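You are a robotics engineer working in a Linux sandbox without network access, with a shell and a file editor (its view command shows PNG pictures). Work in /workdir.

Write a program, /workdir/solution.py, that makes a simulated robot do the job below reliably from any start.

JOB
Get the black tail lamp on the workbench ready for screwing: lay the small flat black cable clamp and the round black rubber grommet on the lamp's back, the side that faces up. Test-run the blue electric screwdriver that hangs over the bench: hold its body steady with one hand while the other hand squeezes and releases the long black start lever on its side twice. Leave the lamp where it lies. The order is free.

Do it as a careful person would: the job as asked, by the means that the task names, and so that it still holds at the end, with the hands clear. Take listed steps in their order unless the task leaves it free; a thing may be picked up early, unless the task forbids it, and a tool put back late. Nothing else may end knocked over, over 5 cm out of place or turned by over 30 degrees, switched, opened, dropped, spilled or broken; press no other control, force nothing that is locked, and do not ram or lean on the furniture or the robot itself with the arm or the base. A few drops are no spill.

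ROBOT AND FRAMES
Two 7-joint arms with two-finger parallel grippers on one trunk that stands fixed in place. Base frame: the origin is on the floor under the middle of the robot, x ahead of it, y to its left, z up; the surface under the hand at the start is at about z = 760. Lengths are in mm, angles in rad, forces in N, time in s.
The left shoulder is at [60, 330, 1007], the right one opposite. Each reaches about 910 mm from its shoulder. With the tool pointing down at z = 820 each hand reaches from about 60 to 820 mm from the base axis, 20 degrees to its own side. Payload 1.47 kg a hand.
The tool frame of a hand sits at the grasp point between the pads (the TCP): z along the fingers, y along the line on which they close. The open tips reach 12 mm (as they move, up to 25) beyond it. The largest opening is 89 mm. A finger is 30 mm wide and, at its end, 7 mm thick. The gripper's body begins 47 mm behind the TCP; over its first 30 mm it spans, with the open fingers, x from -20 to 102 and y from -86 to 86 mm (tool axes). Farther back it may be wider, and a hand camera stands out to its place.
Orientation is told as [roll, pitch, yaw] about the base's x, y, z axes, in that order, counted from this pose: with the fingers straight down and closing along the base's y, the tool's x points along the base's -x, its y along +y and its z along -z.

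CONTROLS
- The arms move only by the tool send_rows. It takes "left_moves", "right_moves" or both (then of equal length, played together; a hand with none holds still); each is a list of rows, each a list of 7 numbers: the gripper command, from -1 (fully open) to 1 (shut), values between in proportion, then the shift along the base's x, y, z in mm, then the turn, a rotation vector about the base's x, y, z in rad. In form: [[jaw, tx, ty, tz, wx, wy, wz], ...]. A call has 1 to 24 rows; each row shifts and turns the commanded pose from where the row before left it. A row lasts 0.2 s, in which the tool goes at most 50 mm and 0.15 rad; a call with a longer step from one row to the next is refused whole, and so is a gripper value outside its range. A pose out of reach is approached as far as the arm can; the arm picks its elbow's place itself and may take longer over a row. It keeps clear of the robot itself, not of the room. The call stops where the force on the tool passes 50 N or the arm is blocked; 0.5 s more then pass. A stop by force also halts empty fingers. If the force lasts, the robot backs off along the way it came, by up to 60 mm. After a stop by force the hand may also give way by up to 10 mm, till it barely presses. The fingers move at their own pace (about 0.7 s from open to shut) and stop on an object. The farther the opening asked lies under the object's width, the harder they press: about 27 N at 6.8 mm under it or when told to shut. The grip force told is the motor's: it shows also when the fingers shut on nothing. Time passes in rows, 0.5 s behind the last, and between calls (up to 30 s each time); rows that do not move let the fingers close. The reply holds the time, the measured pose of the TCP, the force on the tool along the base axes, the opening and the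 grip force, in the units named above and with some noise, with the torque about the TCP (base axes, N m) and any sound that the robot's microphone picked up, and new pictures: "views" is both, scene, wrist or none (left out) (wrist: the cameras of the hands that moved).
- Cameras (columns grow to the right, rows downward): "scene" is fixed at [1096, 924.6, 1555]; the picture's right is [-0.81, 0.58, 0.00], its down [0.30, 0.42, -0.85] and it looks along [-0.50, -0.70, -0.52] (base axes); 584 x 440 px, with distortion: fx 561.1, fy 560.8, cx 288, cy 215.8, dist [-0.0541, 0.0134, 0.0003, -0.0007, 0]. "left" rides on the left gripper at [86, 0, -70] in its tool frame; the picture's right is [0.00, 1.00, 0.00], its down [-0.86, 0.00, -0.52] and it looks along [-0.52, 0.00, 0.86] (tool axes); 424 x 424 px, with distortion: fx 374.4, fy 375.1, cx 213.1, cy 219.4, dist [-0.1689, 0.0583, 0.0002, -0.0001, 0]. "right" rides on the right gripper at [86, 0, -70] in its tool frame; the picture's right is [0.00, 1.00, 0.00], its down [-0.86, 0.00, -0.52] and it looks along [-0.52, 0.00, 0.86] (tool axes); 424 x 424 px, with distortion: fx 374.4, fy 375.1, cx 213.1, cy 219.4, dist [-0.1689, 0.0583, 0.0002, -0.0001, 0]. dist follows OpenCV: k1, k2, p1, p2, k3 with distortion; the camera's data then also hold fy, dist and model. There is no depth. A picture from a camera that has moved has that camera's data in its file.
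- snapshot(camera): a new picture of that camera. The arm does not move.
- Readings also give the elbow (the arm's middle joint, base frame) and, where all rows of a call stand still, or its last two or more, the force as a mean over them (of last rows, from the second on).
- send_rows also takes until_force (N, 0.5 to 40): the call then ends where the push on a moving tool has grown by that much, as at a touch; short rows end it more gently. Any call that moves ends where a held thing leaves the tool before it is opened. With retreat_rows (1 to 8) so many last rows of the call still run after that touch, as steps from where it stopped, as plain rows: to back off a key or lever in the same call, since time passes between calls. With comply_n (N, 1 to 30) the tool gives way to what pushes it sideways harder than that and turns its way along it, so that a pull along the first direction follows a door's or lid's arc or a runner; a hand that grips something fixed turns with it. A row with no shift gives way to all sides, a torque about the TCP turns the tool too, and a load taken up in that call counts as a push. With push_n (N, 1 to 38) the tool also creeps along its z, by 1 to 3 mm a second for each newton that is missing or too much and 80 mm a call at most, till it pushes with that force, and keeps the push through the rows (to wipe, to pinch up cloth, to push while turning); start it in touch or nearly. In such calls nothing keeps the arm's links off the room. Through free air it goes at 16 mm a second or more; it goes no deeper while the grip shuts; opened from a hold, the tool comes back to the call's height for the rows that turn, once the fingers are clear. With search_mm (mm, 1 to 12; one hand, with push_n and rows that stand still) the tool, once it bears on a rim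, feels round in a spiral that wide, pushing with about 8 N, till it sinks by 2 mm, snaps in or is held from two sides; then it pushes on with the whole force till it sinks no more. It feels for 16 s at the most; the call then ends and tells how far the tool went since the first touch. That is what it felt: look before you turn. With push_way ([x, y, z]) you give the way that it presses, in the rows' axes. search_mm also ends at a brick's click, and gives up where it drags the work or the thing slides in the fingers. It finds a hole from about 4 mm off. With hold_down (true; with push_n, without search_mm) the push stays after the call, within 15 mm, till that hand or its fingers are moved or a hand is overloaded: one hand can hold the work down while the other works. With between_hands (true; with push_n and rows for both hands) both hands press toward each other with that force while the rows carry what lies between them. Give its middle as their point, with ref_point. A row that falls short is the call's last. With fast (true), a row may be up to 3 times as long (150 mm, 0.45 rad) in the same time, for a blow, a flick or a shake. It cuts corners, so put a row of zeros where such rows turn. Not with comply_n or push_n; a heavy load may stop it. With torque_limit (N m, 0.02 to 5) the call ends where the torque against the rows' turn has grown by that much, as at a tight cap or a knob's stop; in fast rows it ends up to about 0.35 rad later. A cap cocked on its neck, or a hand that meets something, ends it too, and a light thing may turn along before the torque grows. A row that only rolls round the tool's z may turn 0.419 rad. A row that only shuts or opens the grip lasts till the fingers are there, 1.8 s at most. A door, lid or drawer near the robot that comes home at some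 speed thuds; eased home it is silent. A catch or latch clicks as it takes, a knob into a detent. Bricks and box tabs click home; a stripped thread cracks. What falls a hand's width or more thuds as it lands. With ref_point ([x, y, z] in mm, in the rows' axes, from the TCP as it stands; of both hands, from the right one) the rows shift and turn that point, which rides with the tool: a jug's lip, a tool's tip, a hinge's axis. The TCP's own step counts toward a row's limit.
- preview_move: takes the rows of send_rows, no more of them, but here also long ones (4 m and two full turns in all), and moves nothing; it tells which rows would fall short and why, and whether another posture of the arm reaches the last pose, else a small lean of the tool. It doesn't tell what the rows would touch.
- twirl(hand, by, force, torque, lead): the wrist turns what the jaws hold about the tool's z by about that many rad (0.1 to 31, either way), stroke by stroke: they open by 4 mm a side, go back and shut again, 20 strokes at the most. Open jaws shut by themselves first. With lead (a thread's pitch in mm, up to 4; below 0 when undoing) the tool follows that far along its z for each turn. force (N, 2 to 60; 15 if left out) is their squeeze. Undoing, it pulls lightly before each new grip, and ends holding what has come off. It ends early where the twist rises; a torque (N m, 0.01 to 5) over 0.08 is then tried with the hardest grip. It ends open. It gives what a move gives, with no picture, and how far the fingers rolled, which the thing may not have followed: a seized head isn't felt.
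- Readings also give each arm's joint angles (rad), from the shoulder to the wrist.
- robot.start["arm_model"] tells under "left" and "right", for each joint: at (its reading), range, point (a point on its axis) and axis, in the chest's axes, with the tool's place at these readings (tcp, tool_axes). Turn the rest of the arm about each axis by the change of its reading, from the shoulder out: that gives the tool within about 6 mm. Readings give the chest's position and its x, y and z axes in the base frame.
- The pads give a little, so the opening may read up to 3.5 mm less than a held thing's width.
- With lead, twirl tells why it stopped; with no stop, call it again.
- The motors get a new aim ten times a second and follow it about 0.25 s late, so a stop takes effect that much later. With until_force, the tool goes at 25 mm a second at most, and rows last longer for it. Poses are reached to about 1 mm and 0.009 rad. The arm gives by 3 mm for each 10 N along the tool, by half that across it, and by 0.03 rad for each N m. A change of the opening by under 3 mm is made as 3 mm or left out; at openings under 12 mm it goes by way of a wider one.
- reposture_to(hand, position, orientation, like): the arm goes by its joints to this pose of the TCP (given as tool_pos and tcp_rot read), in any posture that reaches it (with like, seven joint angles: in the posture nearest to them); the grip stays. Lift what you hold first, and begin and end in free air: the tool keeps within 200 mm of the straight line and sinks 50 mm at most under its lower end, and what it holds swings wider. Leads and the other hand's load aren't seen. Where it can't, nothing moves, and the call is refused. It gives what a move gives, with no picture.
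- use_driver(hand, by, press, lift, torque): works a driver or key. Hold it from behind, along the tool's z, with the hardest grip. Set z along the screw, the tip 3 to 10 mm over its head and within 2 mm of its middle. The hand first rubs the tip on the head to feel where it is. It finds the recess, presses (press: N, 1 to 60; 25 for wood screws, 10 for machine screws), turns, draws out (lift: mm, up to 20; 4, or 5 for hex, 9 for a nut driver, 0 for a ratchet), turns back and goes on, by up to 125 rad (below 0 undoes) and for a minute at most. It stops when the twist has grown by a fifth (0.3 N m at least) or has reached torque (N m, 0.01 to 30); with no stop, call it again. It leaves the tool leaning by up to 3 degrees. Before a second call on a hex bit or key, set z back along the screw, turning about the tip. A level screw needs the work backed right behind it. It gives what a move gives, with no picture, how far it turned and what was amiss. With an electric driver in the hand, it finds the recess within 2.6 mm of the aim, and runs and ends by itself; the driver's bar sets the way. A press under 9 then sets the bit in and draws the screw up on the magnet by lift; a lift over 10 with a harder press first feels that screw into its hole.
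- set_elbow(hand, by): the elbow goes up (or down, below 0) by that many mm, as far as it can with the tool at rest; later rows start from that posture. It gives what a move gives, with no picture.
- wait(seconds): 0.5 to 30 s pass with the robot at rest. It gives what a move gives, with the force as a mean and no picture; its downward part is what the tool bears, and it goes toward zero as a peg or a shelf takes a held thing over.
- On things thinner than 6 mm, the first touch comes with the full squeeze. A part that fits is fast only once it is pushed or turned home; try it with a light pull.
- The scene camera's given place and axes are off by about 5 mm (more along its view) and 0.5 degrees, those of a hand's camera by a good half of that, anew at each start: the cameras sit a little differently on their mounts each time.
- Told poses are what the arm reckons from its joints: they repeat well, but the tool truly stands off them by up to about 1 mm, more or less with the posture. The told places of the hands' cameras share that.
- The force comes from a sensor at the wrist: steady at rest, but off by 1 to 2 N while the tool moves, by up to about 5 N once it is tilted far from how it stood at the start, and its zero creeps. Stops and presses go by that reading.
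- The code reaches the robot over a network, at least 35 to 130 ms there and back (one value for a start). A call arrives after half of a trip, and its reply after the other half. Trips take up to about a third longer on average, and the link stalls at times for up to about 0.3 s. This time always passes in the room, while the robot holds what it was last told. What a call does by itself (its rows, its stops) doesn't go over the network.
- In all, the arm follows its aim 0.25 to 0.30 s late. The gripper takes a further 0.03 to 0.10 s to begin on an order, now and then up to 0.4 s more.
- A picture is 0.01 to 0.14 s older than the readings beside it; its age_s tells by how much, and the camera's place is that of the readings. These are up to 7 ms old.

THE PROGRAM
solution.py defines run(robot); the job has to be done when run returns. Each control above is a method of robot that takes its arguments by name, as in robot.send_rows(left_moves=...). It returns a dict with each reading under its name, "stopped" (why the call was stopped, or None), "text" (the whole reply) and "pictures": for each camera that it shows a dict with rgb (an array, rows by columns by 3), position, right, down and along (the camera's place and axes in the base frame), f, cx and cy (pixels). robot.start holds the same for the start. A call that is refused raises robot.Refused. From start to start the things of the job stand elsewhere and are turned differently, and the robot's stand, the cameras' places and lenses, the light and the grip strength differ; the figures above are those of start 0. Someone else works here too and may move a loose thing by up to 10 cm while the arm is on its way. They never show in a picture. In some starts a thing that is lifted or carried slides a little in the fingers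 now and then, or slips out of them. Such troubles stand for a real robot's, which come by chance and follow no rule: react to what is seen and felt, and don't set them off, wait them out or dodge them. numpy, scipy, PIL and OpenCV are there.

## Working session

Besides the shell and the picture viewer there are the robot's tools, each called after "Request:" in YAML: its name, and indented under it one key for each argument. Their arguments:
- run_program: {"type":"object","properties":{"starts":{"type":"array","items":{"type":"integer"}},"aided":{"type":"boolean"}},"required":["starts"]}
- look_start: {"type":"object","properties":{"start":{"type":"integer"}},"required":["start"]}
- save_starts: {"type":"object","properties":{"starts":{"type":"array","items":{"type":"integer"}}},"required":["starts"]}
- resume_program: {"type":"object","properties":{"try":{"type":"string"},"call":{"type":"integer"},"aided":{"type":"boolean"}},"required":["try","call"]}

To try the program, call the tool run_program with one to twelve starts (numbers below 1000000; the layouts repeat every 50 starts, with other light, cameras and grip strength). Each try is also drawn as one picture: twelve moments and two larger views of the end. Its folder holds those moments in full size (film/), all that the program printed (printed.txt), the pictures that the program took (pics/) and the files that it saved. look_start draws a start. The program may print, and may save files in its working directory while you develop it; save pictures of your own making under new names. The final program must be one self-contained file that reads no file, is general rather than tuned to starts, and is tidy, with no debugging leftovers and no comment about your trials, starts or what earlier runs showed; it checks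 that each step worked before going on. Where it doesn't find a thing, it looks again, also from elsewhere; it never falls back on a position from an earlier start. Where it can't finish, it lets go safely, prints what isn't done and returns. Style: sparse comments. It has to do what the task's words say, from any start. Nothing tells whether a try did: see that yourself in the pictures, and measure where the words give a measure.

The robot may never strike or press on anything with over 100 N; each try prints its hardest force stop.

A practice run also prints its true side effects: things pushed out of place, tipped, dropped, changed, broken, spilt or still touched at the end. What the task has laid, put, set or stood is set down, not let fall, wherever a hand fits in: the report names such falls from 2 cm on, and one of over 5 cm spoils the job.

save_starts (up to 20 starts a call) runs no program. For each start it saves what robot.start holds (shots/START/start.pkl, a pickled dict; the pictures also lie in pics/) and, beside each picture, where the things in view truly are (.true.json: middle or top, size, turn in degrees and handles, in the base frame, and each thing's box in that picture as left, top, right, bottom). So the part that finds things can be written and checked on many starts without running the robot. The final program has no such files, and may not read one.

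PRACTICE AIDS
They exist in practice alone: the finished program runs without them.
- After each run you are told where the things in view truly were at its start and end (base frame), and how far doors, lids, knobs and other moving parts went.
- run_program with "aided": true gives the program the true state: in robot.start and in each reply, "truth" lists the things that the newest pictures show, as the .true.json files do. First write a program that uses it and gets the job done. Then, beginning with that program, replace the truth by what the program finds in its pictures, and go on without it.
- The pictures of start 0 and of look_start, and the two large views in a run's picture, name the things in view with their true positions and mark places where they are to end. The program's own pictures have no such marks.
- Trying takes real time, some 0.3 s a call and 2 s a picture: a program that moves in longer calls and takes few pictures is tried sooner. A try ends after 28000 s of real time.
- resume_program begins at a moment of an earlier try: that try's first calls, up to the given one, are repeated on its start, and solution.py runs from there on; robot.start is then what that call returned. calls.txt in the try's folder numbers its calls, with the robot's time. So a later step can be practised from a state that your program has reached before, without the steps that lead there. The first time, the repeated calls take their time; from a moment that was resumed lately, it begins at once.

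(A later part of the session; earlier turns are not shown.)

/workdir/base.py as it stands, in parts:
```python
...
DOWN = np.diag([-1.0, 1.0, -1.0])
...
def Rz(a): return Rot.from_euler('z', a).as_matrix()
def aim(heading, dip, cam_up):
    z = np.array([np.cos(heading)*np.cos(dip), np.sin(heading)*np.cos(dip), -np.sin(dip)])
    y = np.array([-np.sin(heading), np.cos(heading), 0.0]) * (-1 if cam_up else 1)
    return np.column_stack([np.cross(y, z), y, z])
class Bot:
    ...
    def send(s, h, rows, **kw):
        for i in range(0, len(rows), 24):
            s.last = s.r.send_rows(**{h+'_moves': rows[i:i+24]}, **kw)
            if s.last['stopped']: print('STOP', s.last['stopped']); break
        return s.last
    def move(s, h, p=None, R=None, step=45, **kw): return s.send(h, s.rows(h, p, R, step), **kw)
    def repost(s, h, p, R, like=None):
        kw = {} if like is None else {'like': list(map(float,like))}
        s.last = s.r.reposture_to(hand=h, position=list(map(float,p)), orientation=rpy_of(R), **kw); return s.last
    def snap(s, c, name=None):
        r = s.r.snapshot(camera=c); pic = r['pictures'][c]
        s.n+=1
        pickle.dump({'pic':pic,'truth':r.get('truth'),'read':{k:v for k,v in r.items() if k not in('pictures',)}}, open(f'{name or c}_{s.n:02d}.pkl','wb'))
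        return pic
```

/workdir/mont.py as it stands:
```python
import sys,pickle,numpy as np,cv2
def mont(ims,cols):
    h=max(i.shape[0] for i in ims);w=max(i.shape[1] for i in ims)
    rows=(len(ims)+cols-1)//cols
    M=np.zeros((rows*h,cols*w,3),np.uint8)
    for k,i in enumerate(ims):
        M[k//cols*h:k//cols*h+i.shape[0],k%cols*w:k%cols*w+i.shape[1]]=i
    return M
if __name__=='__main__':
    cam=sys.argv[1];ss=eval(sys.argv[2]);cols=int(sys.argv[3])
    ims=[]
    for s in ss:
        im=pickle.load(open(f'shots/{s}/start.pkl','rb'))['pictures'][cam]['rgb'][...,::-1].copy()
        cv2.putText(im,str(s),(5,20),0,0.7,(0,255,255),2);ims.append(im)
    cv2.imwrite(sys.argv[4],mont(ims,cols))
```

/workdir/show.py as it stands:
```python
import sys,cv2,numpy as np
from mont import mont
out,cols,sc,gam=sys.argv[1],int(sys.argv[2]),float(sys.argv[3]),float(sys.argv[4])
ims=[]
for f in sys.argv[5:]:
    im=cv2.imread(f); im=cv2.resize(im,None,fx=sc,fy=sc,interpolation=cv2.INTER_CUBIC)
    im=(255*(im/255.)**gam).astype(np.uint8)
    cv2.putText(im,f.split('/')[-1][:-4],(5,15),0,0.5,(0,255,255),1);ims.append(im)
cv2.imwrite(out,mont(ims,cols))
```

View /workdir/v/a.png

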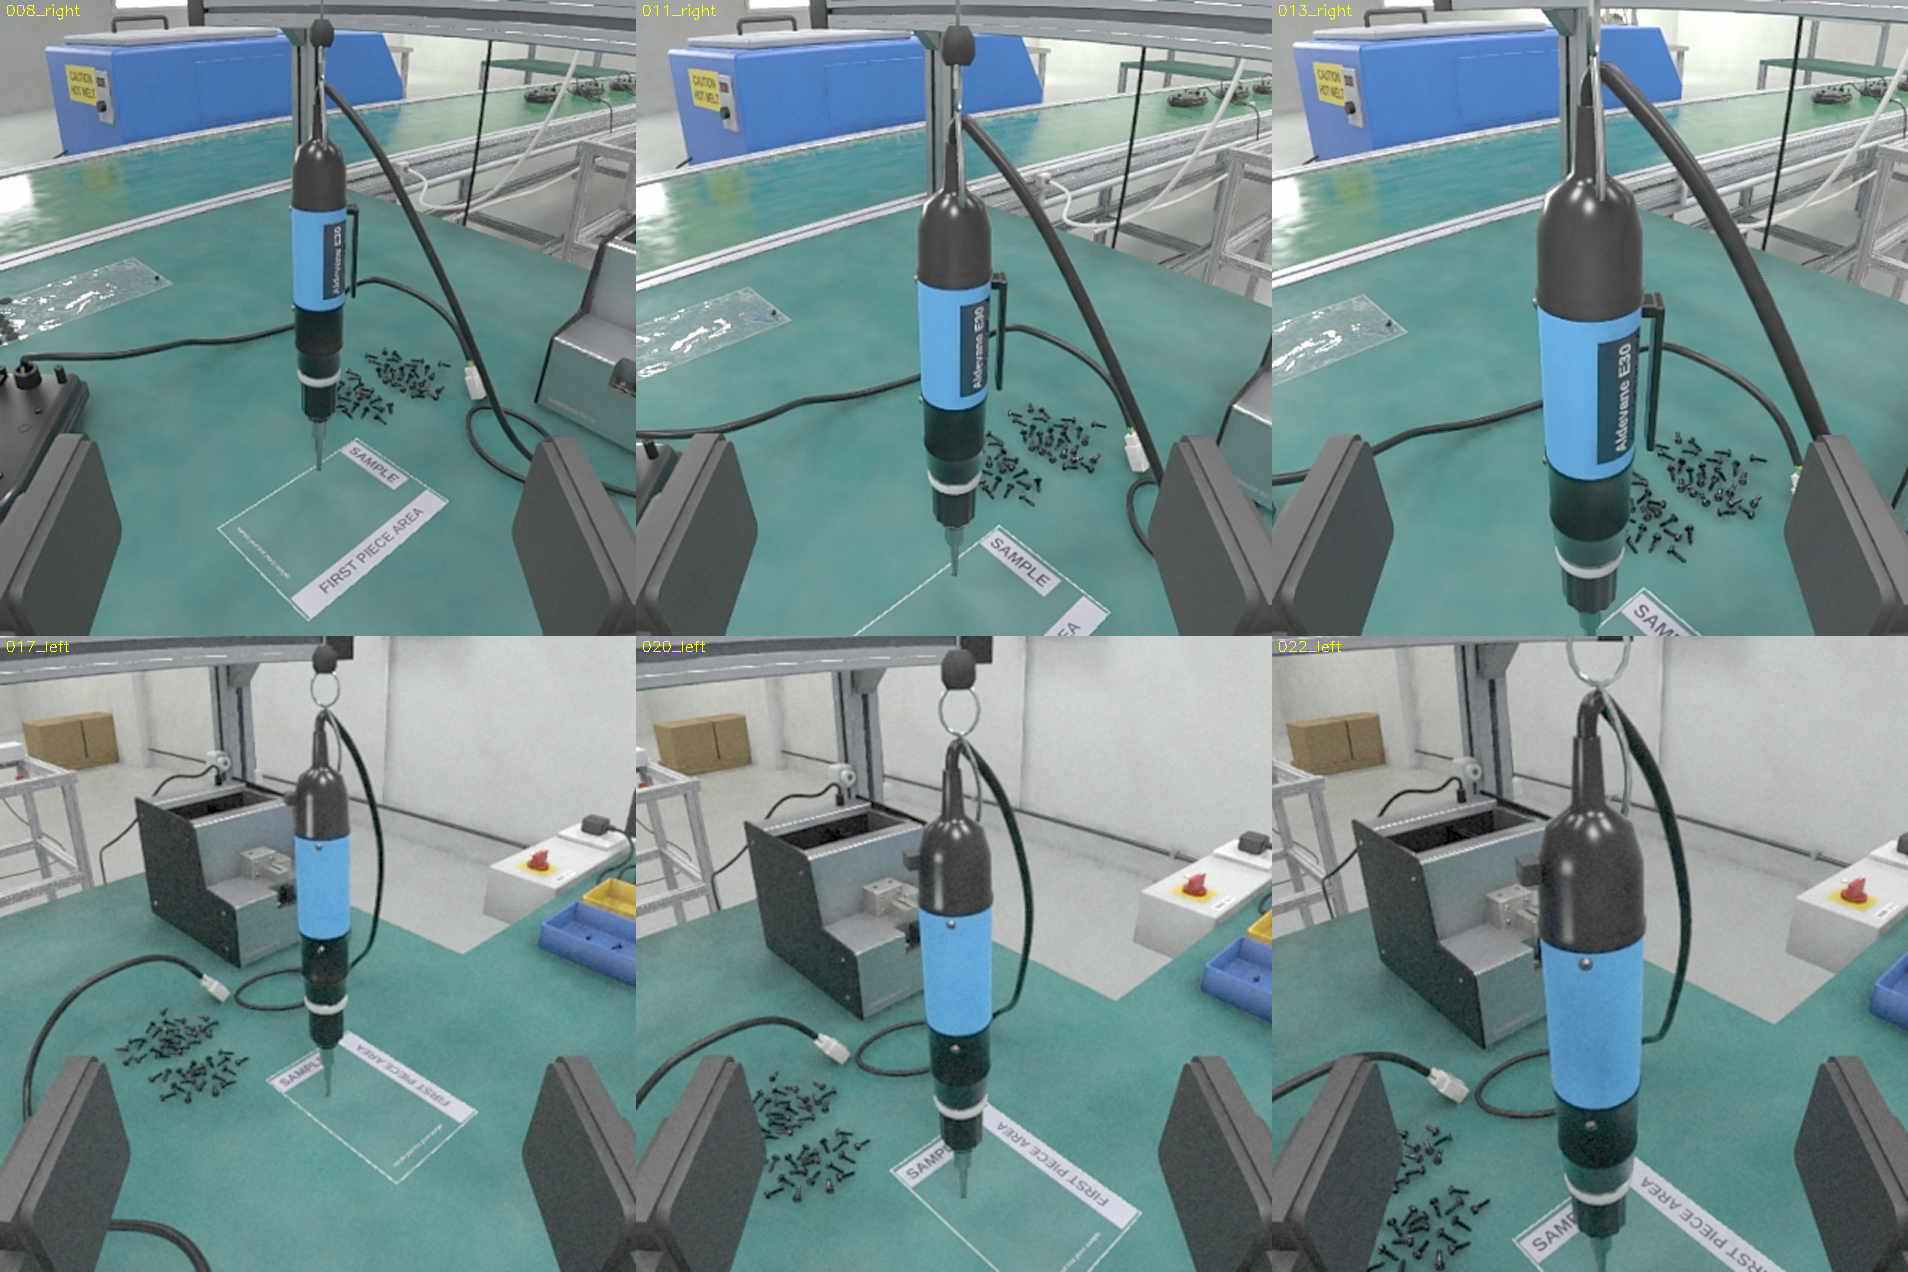

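View /workdir/v/b.png

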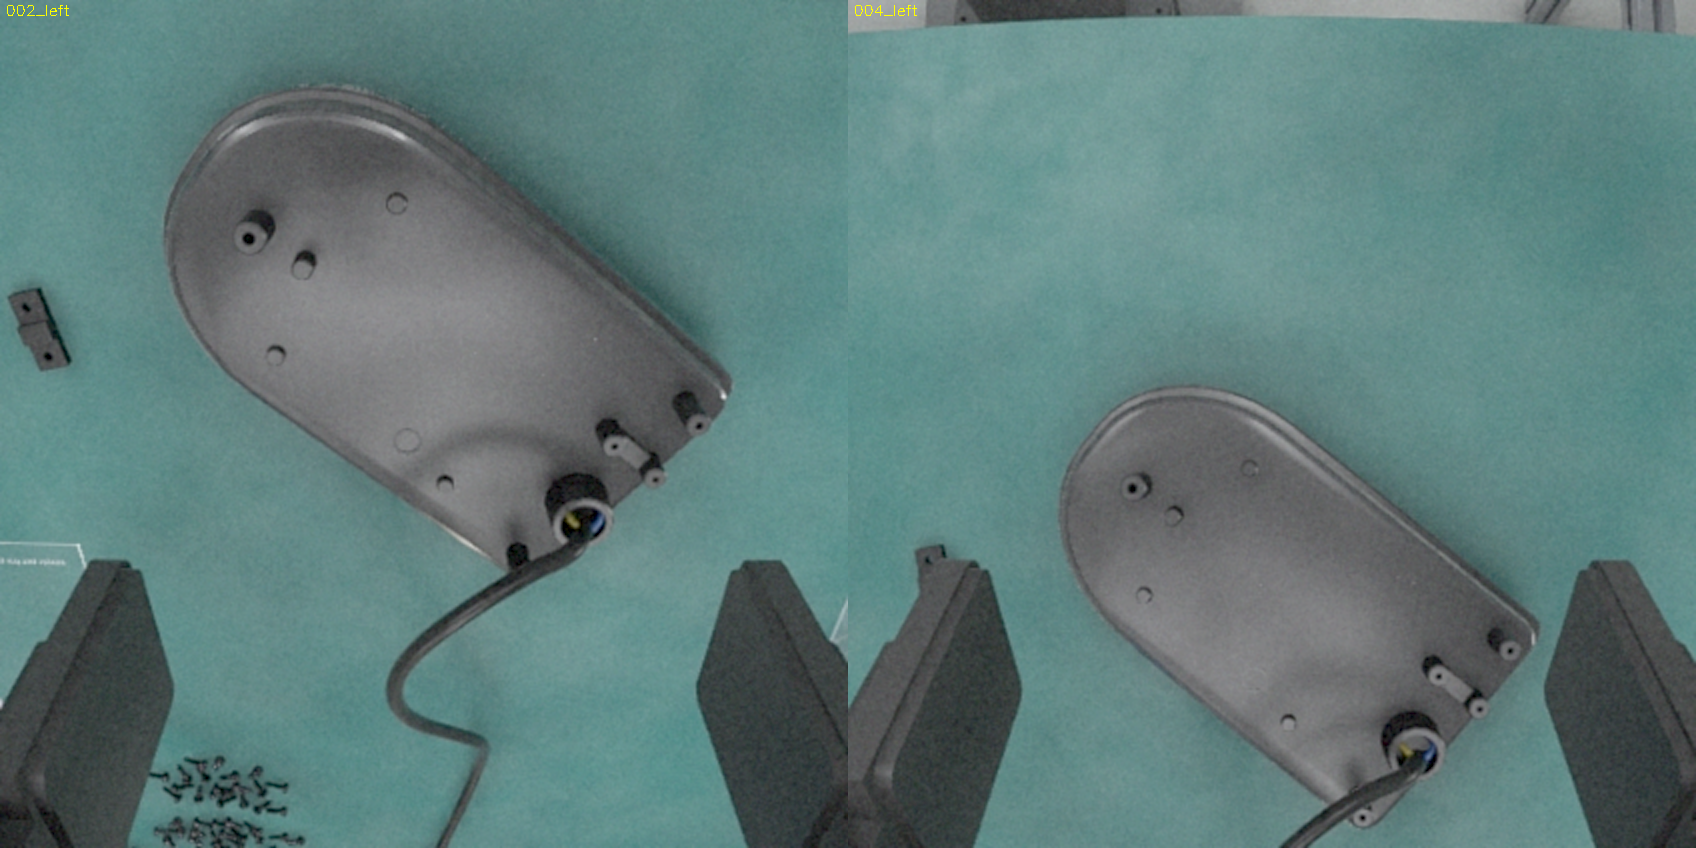

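```bash
cd /workdir; cat > geo.py <<'E'
import numpy as np, cv2, pickle, json
def project(pic, P):
    d = np.asarray(P, float) - pic['position']
    z = d @ np.asarray(pic['along']); zz=np.maximum(z,1e-6); x = d @ np.asarray(pic['right']) / zz; y = d @ np.asarray(pic['down']) / zz
    k1,k2,p1,p2,k3 = pic['dist']; r2 = x*x+y*y
    g = 1 + r2*(k1 + r2*(k2 + r2*k3))
    u = pic['f']*(x*g + 2*p1*x*y + p2*(r2+2*x*x)) + pic['cx']
    v = pic['fy']*(y*g + p1*(r2+2*y*y) + 2*p2*x*y) + pic['cy']
    bad = (z<=1)|(r2>1.2)
    return np.stack([np.where(bad,-1e4,u),np.where(bad,-1e4,v)],-1)
def rectify(pic, o, a, b, ra, rb, res):
    A = np.arange(ra[0], ra[1], res); B = np.arange(rb[0], rb[1], res)
    P = np.asarray(o,float) + A[None,:,None]*np.asarray(a) + B[:,None,None]*np.asarray(b)
    uv = project(pic, P).astype(np.float32)
    return cv2.remap(pic['rgb'], uv[...,0], uv[...,1], cv2.INTER_CUBIC)
def gam(im,g=0.6): return (255*(im/255.)**g).astype(np.uint8)
def load(f): return pickle.load(open(f,'rb'))['pic']
E
python3 - <<'E'
from geo import *
from mont import mont
ims=[]
for f,hd in (('right_03',47),('right_06',47),('left_07',-43),('left_10',-43)):
    pic=load(f'runs/003_start0/{f}.pkl'); h=np.radians(hd)
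    im=gam(rectify(pic,[733,120,0],[np.sin(h),-np.cos(h),0],[0,0,-1],(-40,60),(-1050,-780),0.25))[...,::-1].copy()
    for z in range(780,1050,10):
        y=int((1050-z)*4); cv2.line(im,(0,y),(20,y),(0,0,255)); cv2.putText(im,str(z),(22,y+4),0,0.4,(0,0,255))
    for x in range(-40,60,10): cv2.line(im,((x+40)*4,0),((x+40)*4,1080 if x==0 else 20),(0,255,255))
    ims.append(im)
cv2.imwrite('v/a.png',mont(ims,4))
ims=[]
for f in ('left_01','left_02'):
    pic=load(f'runs/003_start0/{f}.pkl'); h=np.radians(-40)
    im=gam(rectify(pic,[562,271,796],[np.cos(h),np.sin(h),0],[np.sin(h),-np.cos(h),0],(-70,70),(-100,100),0.2))[...,::-1].copy()
    for y in range(-100,100,10): cv2.line(im,(0,(100-y)*5),(700 if y==0 else 20,(100-y)*5),(0,0,255)); cv2.putText(im,str(y),(22,(100-y)*5+4),0,0.4,(0,0,255))
    for x in range(-70,70,10): cv2.line(im,((x+70)*5,0),((x+70)*5,1080 if x==0 else 20),(0,255,255));cv2.putText(im,str(x),((x+70)*5,30),0,0.4,(0,0,255))
    ims.append(im)
cv2.imwrite('v/b.png',mont(ims,2))
d=pickle.load(open('runs/003_start0/right_03.pkl','rb'))
for t in d['truth']: print(t)
E
```

```text
{'name': 'rubber grommet', 'centre': [401.0, -56.0, 769.0], 'size': [28.0, 28.0, 19.0], 'yaw': 53.0, 'tilt': 0, 'foot_top_z': [760.0, 779.0]}
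{'name': 'black tail lamp', 'centre': [562.0, 271.0, 784.0], 'size': [100.0, 166.0, 48.0], 'yaw': -40.0, 'tilt': 0, 'foot_top_z': [760.0, 808.0]}
{'name': 'black cable clamp', 'centre': [566.0, 141.0, 763.0], 'size': [11.0, 28.0, 6.0], 'yaw': 100.0, 'tilt': 0, 'foot_top_z': [760.0, 766.0]}
{'name': 'electric screwdriver', 'centre': [733.0, 120.0, 944.0], 'size': [28.0, 27.0, 189.0], 'yaw': -95.0, 'tilt': 1, 'foot_top_z': [850.0, 1039.0]}
{'name': 'driver start lever', 'centre': [747.0, 108.0, 927.0], 'handles': [[748.0, 106.0, 912.0]], 'moves': 'turns', 'axis': [0.67, 0.75, -0.02], 'pivot': [745.0, 110.0, 950.0], 'now': -0.0, 'shut_open': [0.0, 4.0]}
{'name': 'torque ring', 'centre': [732.0, 118.0, 834.0], 'handles': [[732.0, 118.0, 836.0]], 'moves': 'turns', 'axis': [0.01, 0.02, 1.0], 'pivot': [731.0, 117.0, 772.0], 'now': 90.0, 'shut_open': [0.0, 180.0]}
{'name': 'driver bit', 'centre': [732.0, 118.0, 805.0], 'moves': 'turns', 'axis': [-0.01, -0.02, -1.0], 'pivot': [731.0, 117.0, 772.0], 'now': 0.0, 'shut_open': [0.0, 360.0]}
{'name': 'blue parts tray', 'centre': [685.0, -235.0, 774.0], 'size': [85.0, 120.0, 28.0], 'yaw': -90.0, 'tilt': 0, 'foot_top_z': [760.0, 788.0]}
{'name': 'black screw', 'centre': [810.0, 131.0, 762.0], 'size': [6.0, 5.0, 12.0], 'yaw': -176.0, 'tilt': 81, 'foot_top_z': [758.0, 765.0]}
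{'name': 'black screw', 'centre': [796.0, 154.0, 762.0], 'size': [6.0, 5.0, 12.0], 'yaw': 170.0, 'tilt': 81, 'foot_top_z': [758.0, 765.0]}
{'name': 'black screw', 'centre': [806.0, 146.0, 762.0], 'size': [6.0, 5.0, 12.0], 'yaw': 110.0, 'tilt': 81, 'foot_top_z': [758.0, 765.0]}
{'name': 'black screw', 'centre': [818.0, 143.0, 762.0], 'size': [6.0, 5.0, 12.0], 'yaw': 5.0, 'tilt': 81, 'foot_top_z': [758.0, 765.0]}
{'name': 'black screw', 'centre': [805.0, 155.0, 762.0], 'size': [6.0, 5.0, 12.0], 'yaw': 112.0, 'tilt': 81, 'foot_top_z': [758.0, 765.0]}
{'name': 'black screw', 'centre': [825.0, 135.0, 762.0], 'size': [6.0, 5.0, 12.0], 'yaw': 135.0, 'tilt': 81, 'foot_top_z': [758.0, 765.0]}
{'name': 'black screw', 'centre': [824.0, 151.0, 762.0], 'size': [6.0, 5.0, 12.0], 'yaw': 75.0, 'tilt': 81, 'foot_top_z': [758.0, 765.0]}
{'name': 'black screw', 'centre': [819.0, 165.0, 762.0], 'size': [6.0, 5.0, 12.0], 'yaw': -27.0, 'tilt': 81, 'foot_top_z': [758.0, 765.0]}
```

View /workdir/v/a.png

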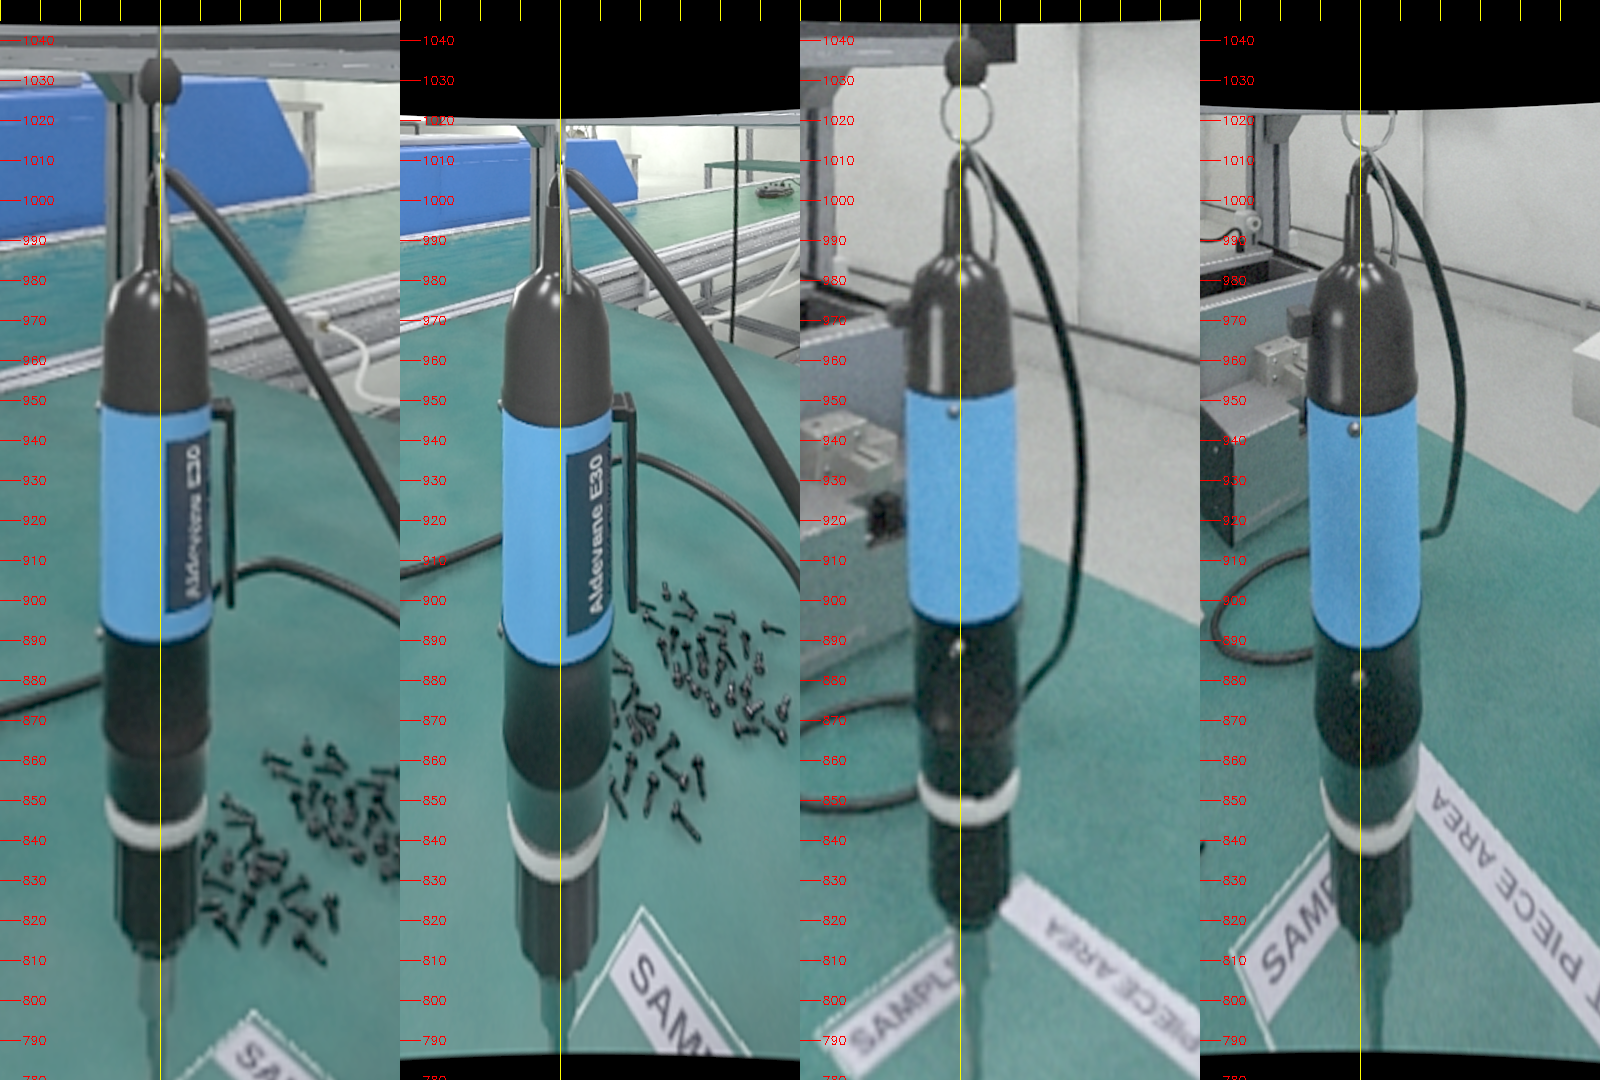

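View /workdir/v/b.png

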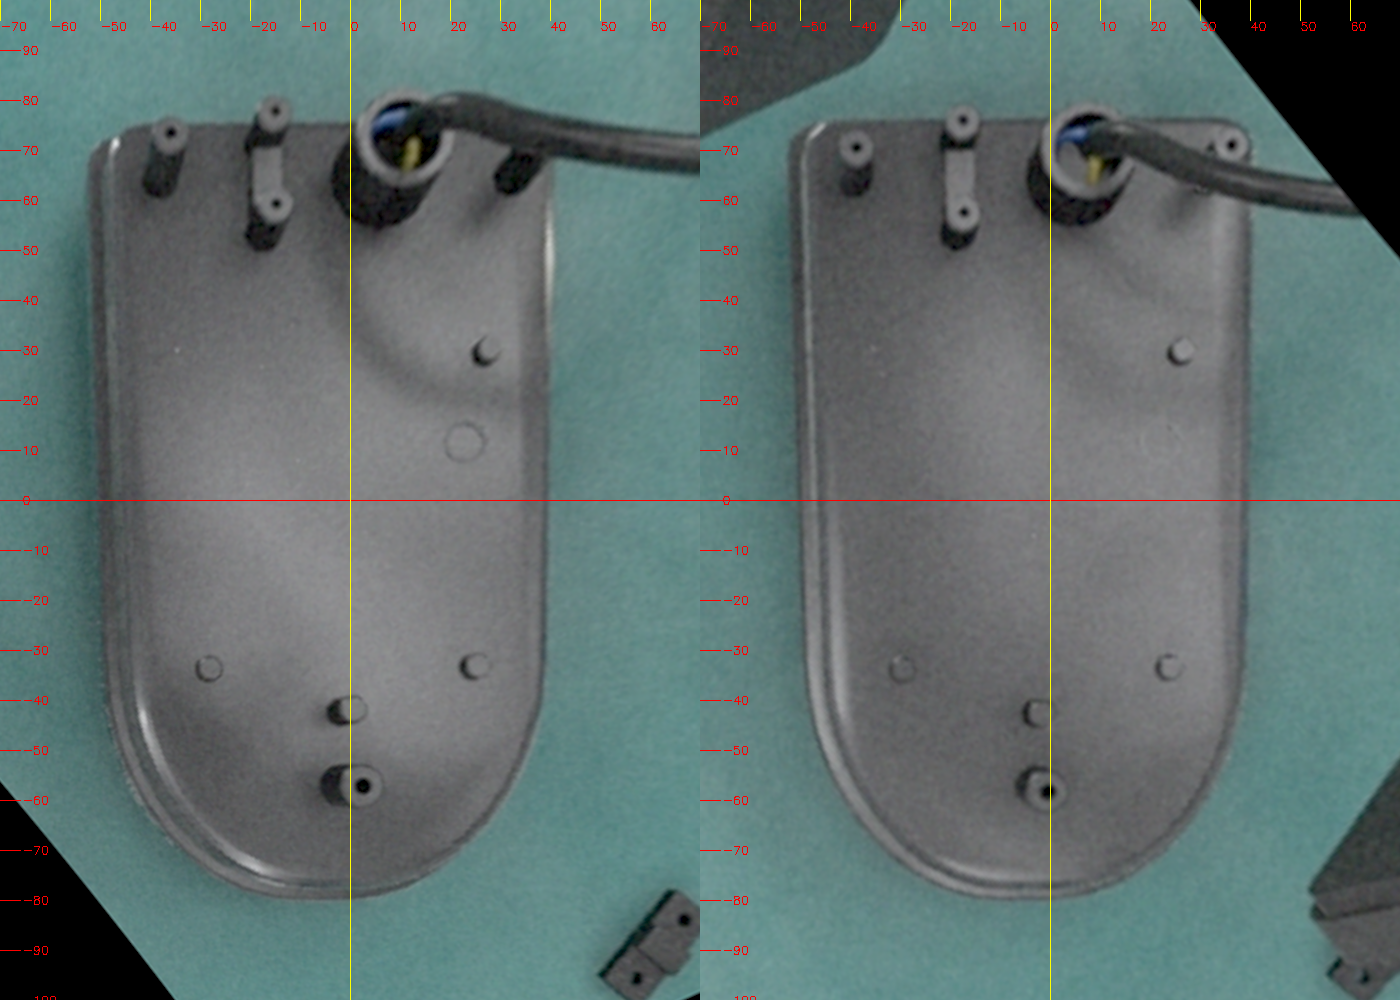

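```bash
cd /workdir; cat > kin.py <<'E'
import numpy as np, pickle
from scipy.spatial.transform import Rotation as Rot
from scipy.optimize import least_squares
from base import aim, DOWN, Rz
M = pickle.load(open('shots/0/start.pkl','rb'))['arm_model']
def fk(h,q):
    m=M[h]; R=np.eye(3); t=np.array([0,0,1007.]); pts=[]
    for a,p,d in zip(m['axis'],m['point'],np.array(q)-m['at']):
        p=np.array(p); pts.append(R@p+t); Q=Rot.from_rotvec(np.array(a)*d).as_matrix()
        t=t+R@(p-Q@p); R=R@Q
    return R@np.array(m['tcp'])+t, R@np.array(m['tool_axes']).T, np.array(pts)
def ik(h,p,R,q0,w=0.5):
    lo,hi=np.array(M[h]['range']).T
    def f(q):
        a,B,_=fk(h,q); return np.r_[a-p,300*Rot.from_matrix(B@R.T).as_rotvec(),w*(q-q0)]
    r=least_squares(f,np.clip(q0,lo+.01,hi-.01),bounds=(lo,hi)); return r.x,np.linalg.norm(r.fun[:6])
if __name__=='__main__':
    np.set_printoptions(precision=2,suppress=True,linewidth=200)
    for h,hd,q0 in (('left',-43,[0.4,-0.5,0,1.5,0,0,0]),('right',47,[0.6,0.5,0,1.5,0,0,0])):
      for D in ([683,70],[783,70],[783,120]):
        for dip in (0,15,30):
          for back in (200,0):
            R=aim(np.radians(hd),np.radians(dip),True); p=np.array([*D,900.])-back*R[:,2]
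            q,e=ik(h,p,R,np.array(q0,float)); print(h,D,dip,back,q,round(e,1),fk(h,q)[2][[3,4]].round().tolist())
E
python3 kin.py
cat base.py > solution.py; cat >> solution.py <<'E'
def run(robot):
    b = Bot(robot)
    b.move('left', [420,130,980], DOWN)
    R = aim(np.radians(90), np.radians(-25), True)
    b.move('right', [400,-250,1050])
    R = aim(np.radians(90), np.radians(0), True)
    r=b.repost('right', [420,-150,960], R); print(r['text'])
    b.snap('right')
    b.move('right',[420,-200,1040]); b.snap('right')
    b.move('right',[420,-80,940])
    b.move('left', None, Rz(np.pi/2)@DOWN)
    for j in (-1,-0.24,0.39,0.75):
        b.jaw['left']=j; r=b.send('left',[[j,0,0,0,0,0,0]]*3); print(j,r['left_opening']); b.snap('right'); b.snap('left')
E
```

```text
left [683, 70] 0 200 [ 0.08  0.23 -0.19  2.64  2.27  1.42 -2.9 ] 0.0 [[176.0, 331.0, 1281.0], [344.0, 361.0, 974.0]]
left [683, 70] 0 0 [ 0.38  0.56 -0.14  2.05  2.6   1.14 -2.81] 0.0 [[248.0, 263.0, 1227.0], [486.0, 220.0, 972.0]]
left [683, 70] 15 200 [ 0.2  -0.1  -0.17  2.59  2.14  0.86 -2.6 ] 0.0 [[84.0, 335.0, 1304.0], [353.0, 324.0, 1078.0]]
left [683, 70] 15 0 [ 0.54  0.49 -0.27  1.99  2.45  0.78 -2.61] 0.0 [[223.0, 249.0, 1242.0], [495.0, 193.0, 1027.0]]
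left [683, 70] 30 200 [ 0.37 -0.2  -0.17  2.43  1.69  0.45 -2.04] 0.0 [[57.0, 341.0, 1304.0], [366.0, 273.0, 1153.0]]
left [683, 70] 30 0 [ 0.54  0.46 -0.2   1.88  2.1   0.45 -2.26] 0.0 [[217.0, 248.0, 1246.0], [505.0, 156.0, 1065.0]]
left [783, 70] 0 200 [ 0.04  0.43 -0.11  2.29  2.29  1.32 -2.8 ] 0.0 [[229.0, 330.0, 1252.0], [439.0, 356.0, 972.0]]
left [783, 70] 0 0 [ 0.08  1.24  0.07  1.23 -0.78 -1.02  0.4 ] 0.0 [[353.0, 302.0, 1051.0], [623.0, 260.0, 830.0]]
left [783, 70] 15 200 [ 0.19  0.19 -0.17  2.24  2.11  0.87 -2.51] 0.0 [[167.0, 319.0, 1285.0], [448.0, 320.0, 1075.0]]
left [783, 70] 15 0 [ 0.35  0.75 -0.12  1.55  2.27  0.66 -2.44] 0.0 [[285.0, 254.0, 1187.0], [586.0, 186.0, 1020.0]]
left [783, 70] 30 200 [ 0.19  0.12 -0.05  2.1   1.62  0.52 -1.96] 0.0 [[145.0, 316.0, 1292.0], [463.0, 273.0, 1149.0]]
left [783, 70] 30 0 [-0.38  1.03  0.86  1.62 -0.38 -0.12 -0.5 ] 0.0 [[324.0, 392.0, 1129.0], [577.0, 212.0, 966.0]]
left [783, 120] 0 200 [-0.11  0.44 -0.09  2.28  2.17  1.35 -2.77] 0.0 [[230.0, 353.0, 1250.0], [437.0, 404.0, 971.0]]
left [783, 120] 0 0 [ 0.01  1.23  0.03  1.24 -0.86 -1.08  0.46] 0.0 [[354.0, 326.0, 1054.0], [626.0, 313.0, 832.0]]
left [783, 120] 15 200 [ 0.07  0.2  -0.18  2.25  1.99  0.94 -2.47] 0.0 [[168.0, 332.0, 1284.0], [446.0, 369.0, 1073.0]]
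left [783, 120] 15 0 [ 0.22  0.71 -0.05  1.61  2.18  0.71 -2.44] 0.0 [[286.0, 284.0, 1195.0], [586.0, 236.0, 1020.0]]
left [783, 120] 30 200 [ 0.12  0.11 -0.1   2.11  1.56  0.63 -1.97] 0.0 [[143.0, 326.0, 1293.0], [463.0, 323.0, 1149.0]]
left [783, 120] 30 0 [-0.54  1.05  0.95  1.68 -0.37 -0.08 -0.62] 0.0 [[314.0, 431.0, 1126.0], [574.0, 255.0, 970.0]]
right [683, 70] 0 200 [ 0.24  0.83 -0.02  2.32 -0.59 -1.58  0.01] 0.0 [[304.0, -270.0, 1167.0], [379.0, -257.0, 824.0]]
right [683, 70] 0 0 [ 0.37  1.1   0.07  1.58 -0.46 -1.12  0.15] 0.0 [[323.0, -222.0, 1094.0], [523.0, -118.0, 825.0]]
right [683, 70] 15 200 [ 0.24  0.42 -0.06  2.46 -0.7  -1.11  0.19] 0.0 [[223.0, -294.0, 1254.0], [386.0, -270.0, 944.0]]
right [683, 70] 15 0 [ 0.3   0.9   0.15  1.73 -0.54 -0.79  0.16] 0.0 [[308.0, -246.0, 1148.0], [516.0, -127.0, 891.0]]
right [683, 70] 30 200 [ 0.54 -0.01 -0.04  2.23  1.91  0.29 -2.09] 0.0 [[103.0, -307.0, 1301.0], [384.0, -154.0, 1156.0]]
right [683, 70] 30 0 [ 0.08  0.8   0.46  1.78 -0.49 -0.35 -0.02] 0.0 [[300.0, -287.0, 1178.0], [510.0, -113.0, 958.0]]
right [783, 70] 0 200 [ 0.15  0.95 -0.    1.93 -0.69 -1.37  0.17] 0.0 [[325.0, -289.0, 1136.0], [488.0, -265.0, 825.0]]
right [783, 70] 0 0 [ 0.28  1.46  0.1   0.78 -0.78 -0.79  0.5 ] 0.0 [[344.0, -242.0, 986.0], [641.0, -135.0, 833.0]]
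right [783, 70] 15 200 [ 0.11  0.62  0.01  2.04 -0.86 -0.96  0.37] 0.0 [[271.0, -306.0, 1215.0], [496.0, -278.0, 947.0]]
right [783, 70] 15 0 [-0.05  1.3   0.78  1.24 -0.79 -0.34 -0.15] 0.0 [[354.0, -308.0, 1048.0], [599.0, -111.0, 891.0]]
right [783, 70] 30 200 [ 0.38  0.26  0.02  1.92  1.68  0.36 -1.91] 0.0 [[176.0, -283.0, 1277.0], [475.0, -155.0, 1145.0]]
right [783, 70] 30 0 [ 0.02  1.1   0.7   1.31 -0.25 -0.06 -0.48] 0.0 [[339.0, -291.0, 1104.0], [588.0, -87.0, 965.0]]
right [783, 120] 0 200 [ 0.24  0.96  0.02  1.89 -0.58 -1.32  0.14] 0.0 [[322.0, -264.0, 1131.0], [486.0, -214.0, 825.0]]
right [783, 120] 0 0 [ 0.05  1.8   1.4   0.91 -1.09 -0.32 -0.53] 0.0 [[341.0, -265.0, 933.0], [586.0, -34.0, 835.0]]
right [783, 120] 15 200 [ 0.18  0.64  0.07  2.02 -0.73 -0.9   0.3 ] 0.0 [[272.0, -289.0, 1212.0], [492.0, -225.0, 945.0]]
right [783, 120] 15 0 [ 0.09  1.36  0.77  1.09 -0.65 -0.3  -0.25] 0.0 [[350.0, -266.0, 1032.0], [594.0, -56.0, 893.0]]
right [783, 120] 30 200 [-0.48  0.61  0.97  2.01 -0.44 -0.17 -0.2 ] 0.0 [[250.0, -379.0, 1231.0], [483.0, -180.0, 1059.0]]
right [783, 120] 30 0 [ 0.19  1.15  0.6   1.13 -0.17 -0.02 -0.47] 0.0 [[334.0, -246.0, 1087.0], [589.0, -38.0, 965.0]]
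```

Request:
run_program:
  starts: [3]
  aided: true

```text
start 3: the program ran to its end; ended at 17 s after 20 calls; force stops 0; side effects: none; picture: runs/004_start3/film.png
truly, at the start (base frame, mm): rubber grommet middle [443.0, 251.0, 769.0], turned 60.0 degrees; black tail lamp middle [498.0, -36.0, 784.0], turned -175.0 degrees; black cable clamp middle [639.0, 33.0, 763.0], turned 53.0 degrees; electric screwdriver middle [783.0, 70.0, 944.0], turned -95.0 degrees; driver start lever middle [797.0, 57.0, 927.0], turned to -0.0 degrees (shut 0.0, open 4.0); lamp lead middle [556.0, -38.0, 823.0]; green start button middle [270.0, 543.0, 767.0], slid to -0.0 (shut 0.0, open 4.0); round foam pad middle [647.0, 407.0, 762.0], turned -102.0 degrees; round foam pad middle [647.0, 424.0, 762.0], turned -102.0 degrees; round foam pad middle [664.0, 407.0, 762.0], turned -102.0 degrees; round foam pad middle [647.0, 441.0, 762.0], turned -102.0 degrees; red stop button middle [215.0, 543.0, 767.0], slid to -0.0 (shut 0.0, open 4.0); round foam pad middle [664.0, 424.0, 762.0], turned -102.0 degrees; white connector middle [647.0, 48.0, 775.0], turned -12.0 degrees; round foam pad middle [647.0, 458.0, 762.0], turned -102.0 degrees; round foam pad middle [681.0, 407.0, 762.0], turned -102.0 degrees
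truly, at the end (base frame, mm): rubber grommet middle [443.0, 251.0, 769.0], turned 60.0 degrees; black tail lamp middle [498.0, -36.0, 784.0], turned -175.0 degrees; black cable clamp middle [639.0, 33.0, 763.0], turned 53.0 degrees; electric screwdriver middle [783.0, 70.0, 944.0], turned -95.0 degrees; driver start lever middle [797.0, 57.0, 927.0], turned to -0.0 degrees (shut 0.0, open 4.0); lamp lead middle [556.0, -38.0, 823.0]; white connector middle [647.0, 48.0, 775.0], turned -12.0 degrees; torque ring middle [782.0, 68.0, 834.0], turned to 90.0 degrees (shut 0.0, open 180.0); driver bit middle [782.0, 67.0, 805.0], turned to 0.0 degrees (shut 0.0, open 360.0); blue parts tray middle [735.0, -285.0, 774.0], turned -90.0 degrees; round foam pad middle [647.0, 407.0, 762.0], turned -102.0 degrees; round foam pad middle [664.0, 407.0, 762.0], turned -102.0 degrees; round foam pad middle [647.0, 424.0, 762.0], turned -102.0 degrees; round foam pad middle [681.0, 407.0, 762.0], turned -102.0 degrees; round foam pad middle [664.0, 424.0, 762.0], turned -102.0 degrees; round foam pad middle [647.0, 441.0, 762.0], turned -102.0 degrees
truly, parts that move: driver start lever turns from 0 (shut) to 4 (open) degrees: -0 at the start, -0 to -0 on the way, -0 at the end; green start button slides from 0 (shut) to 4 (open) mm: -0 at the start, -0 to -0 on the way, -0 at the end; red stop button slides from 0 (shut) to 4 (open) mm: -0 at the start, -0 to -0 on the way, -0 at the end; torque ring turns from 0 (shut) to 180 (open) degrees: 90 at the start, 90 to 90 on the way, 90 at the end; driver bit turns from 0 (shut) to 360 (open) degrees: 0 at the start, 0 to 0 on the way, 0 at the end
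solution.py:41: UserWarning: Gimbal lock detected. Setting third angle to zero since it is not possible to uniquely determine all angles.
  r=b.repost('right', [420,-150,960], R); print(r['text'])
t: 5.0
left_tool_pos: [419.7, 129.8, 980.4]
left_tcp_rot: [0.0, 0.0, 0.0]
left_force: [0.0, 0.1, -0.4]
left_torque: [-0.01, 0.02, 0.0]
left_opening: 88.8
left_gripper_force: 0.0
left_joint angles: [1.599, -0.382, -0.976, 2.204, -0.342, 1.182, -2.349]
left_elbow: [106.0, 410.9, 1290.1]
right_tool_pos: [420.0, -150.3, 959.6]
right_tcp_rot: [-2.981, 1.567, 1.735]
right_force: [-0.4, -1.1, 0.7]
right_torque: [-0.09, 0.0, -0.07]
right_opening: 88.8
right_gripper_force: 0.1
right_joint angles: [1.543, -1.009, -1.67, 2.555, 0.778, 0.857, -2.281]
right_elbow: [105.1, -581.9, 1159.0]
chest position: [-0.1, 0.2, 1006.9]
chest axes: [[1.0, 0.0, 0.0001], [0.0, 1.0, 0.0], [-0.0001, 0.0, 1.0]]
-1 88.8
-0.24 54.8
0.39 26.8
0.75 10.8
```

```bash
cd /workdir; P=runs/004_start3/pics; ls $P/*.png; python3 show.py v/a.png 4 1.15 0.6 $(ls $P/*_right.png | tail -6) $(ls $P/*_left.png | tail -4) $P/000_right.png
```

```text
runs/004_start3/pics/000_left.png
runs/004_start3/pics/000_right.png
runs/004_start3/pics/000_scene.png
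runs/004_start3/pics/004_right.png
runs/004_start3/pics/007_right.png
runs/004_start3/pics/012_right.png
runs/004_start3/pics/013_left.png
runs/004_start3/pics/015_right.png
runs/004_start3/pics/016_left.png
runs/004_start3/pics/018_right.png
runs/004_start3/pics/019_left.png
runs/004_start3/pics/021_right.png
runs/004_start3/pics/022_left.png
```

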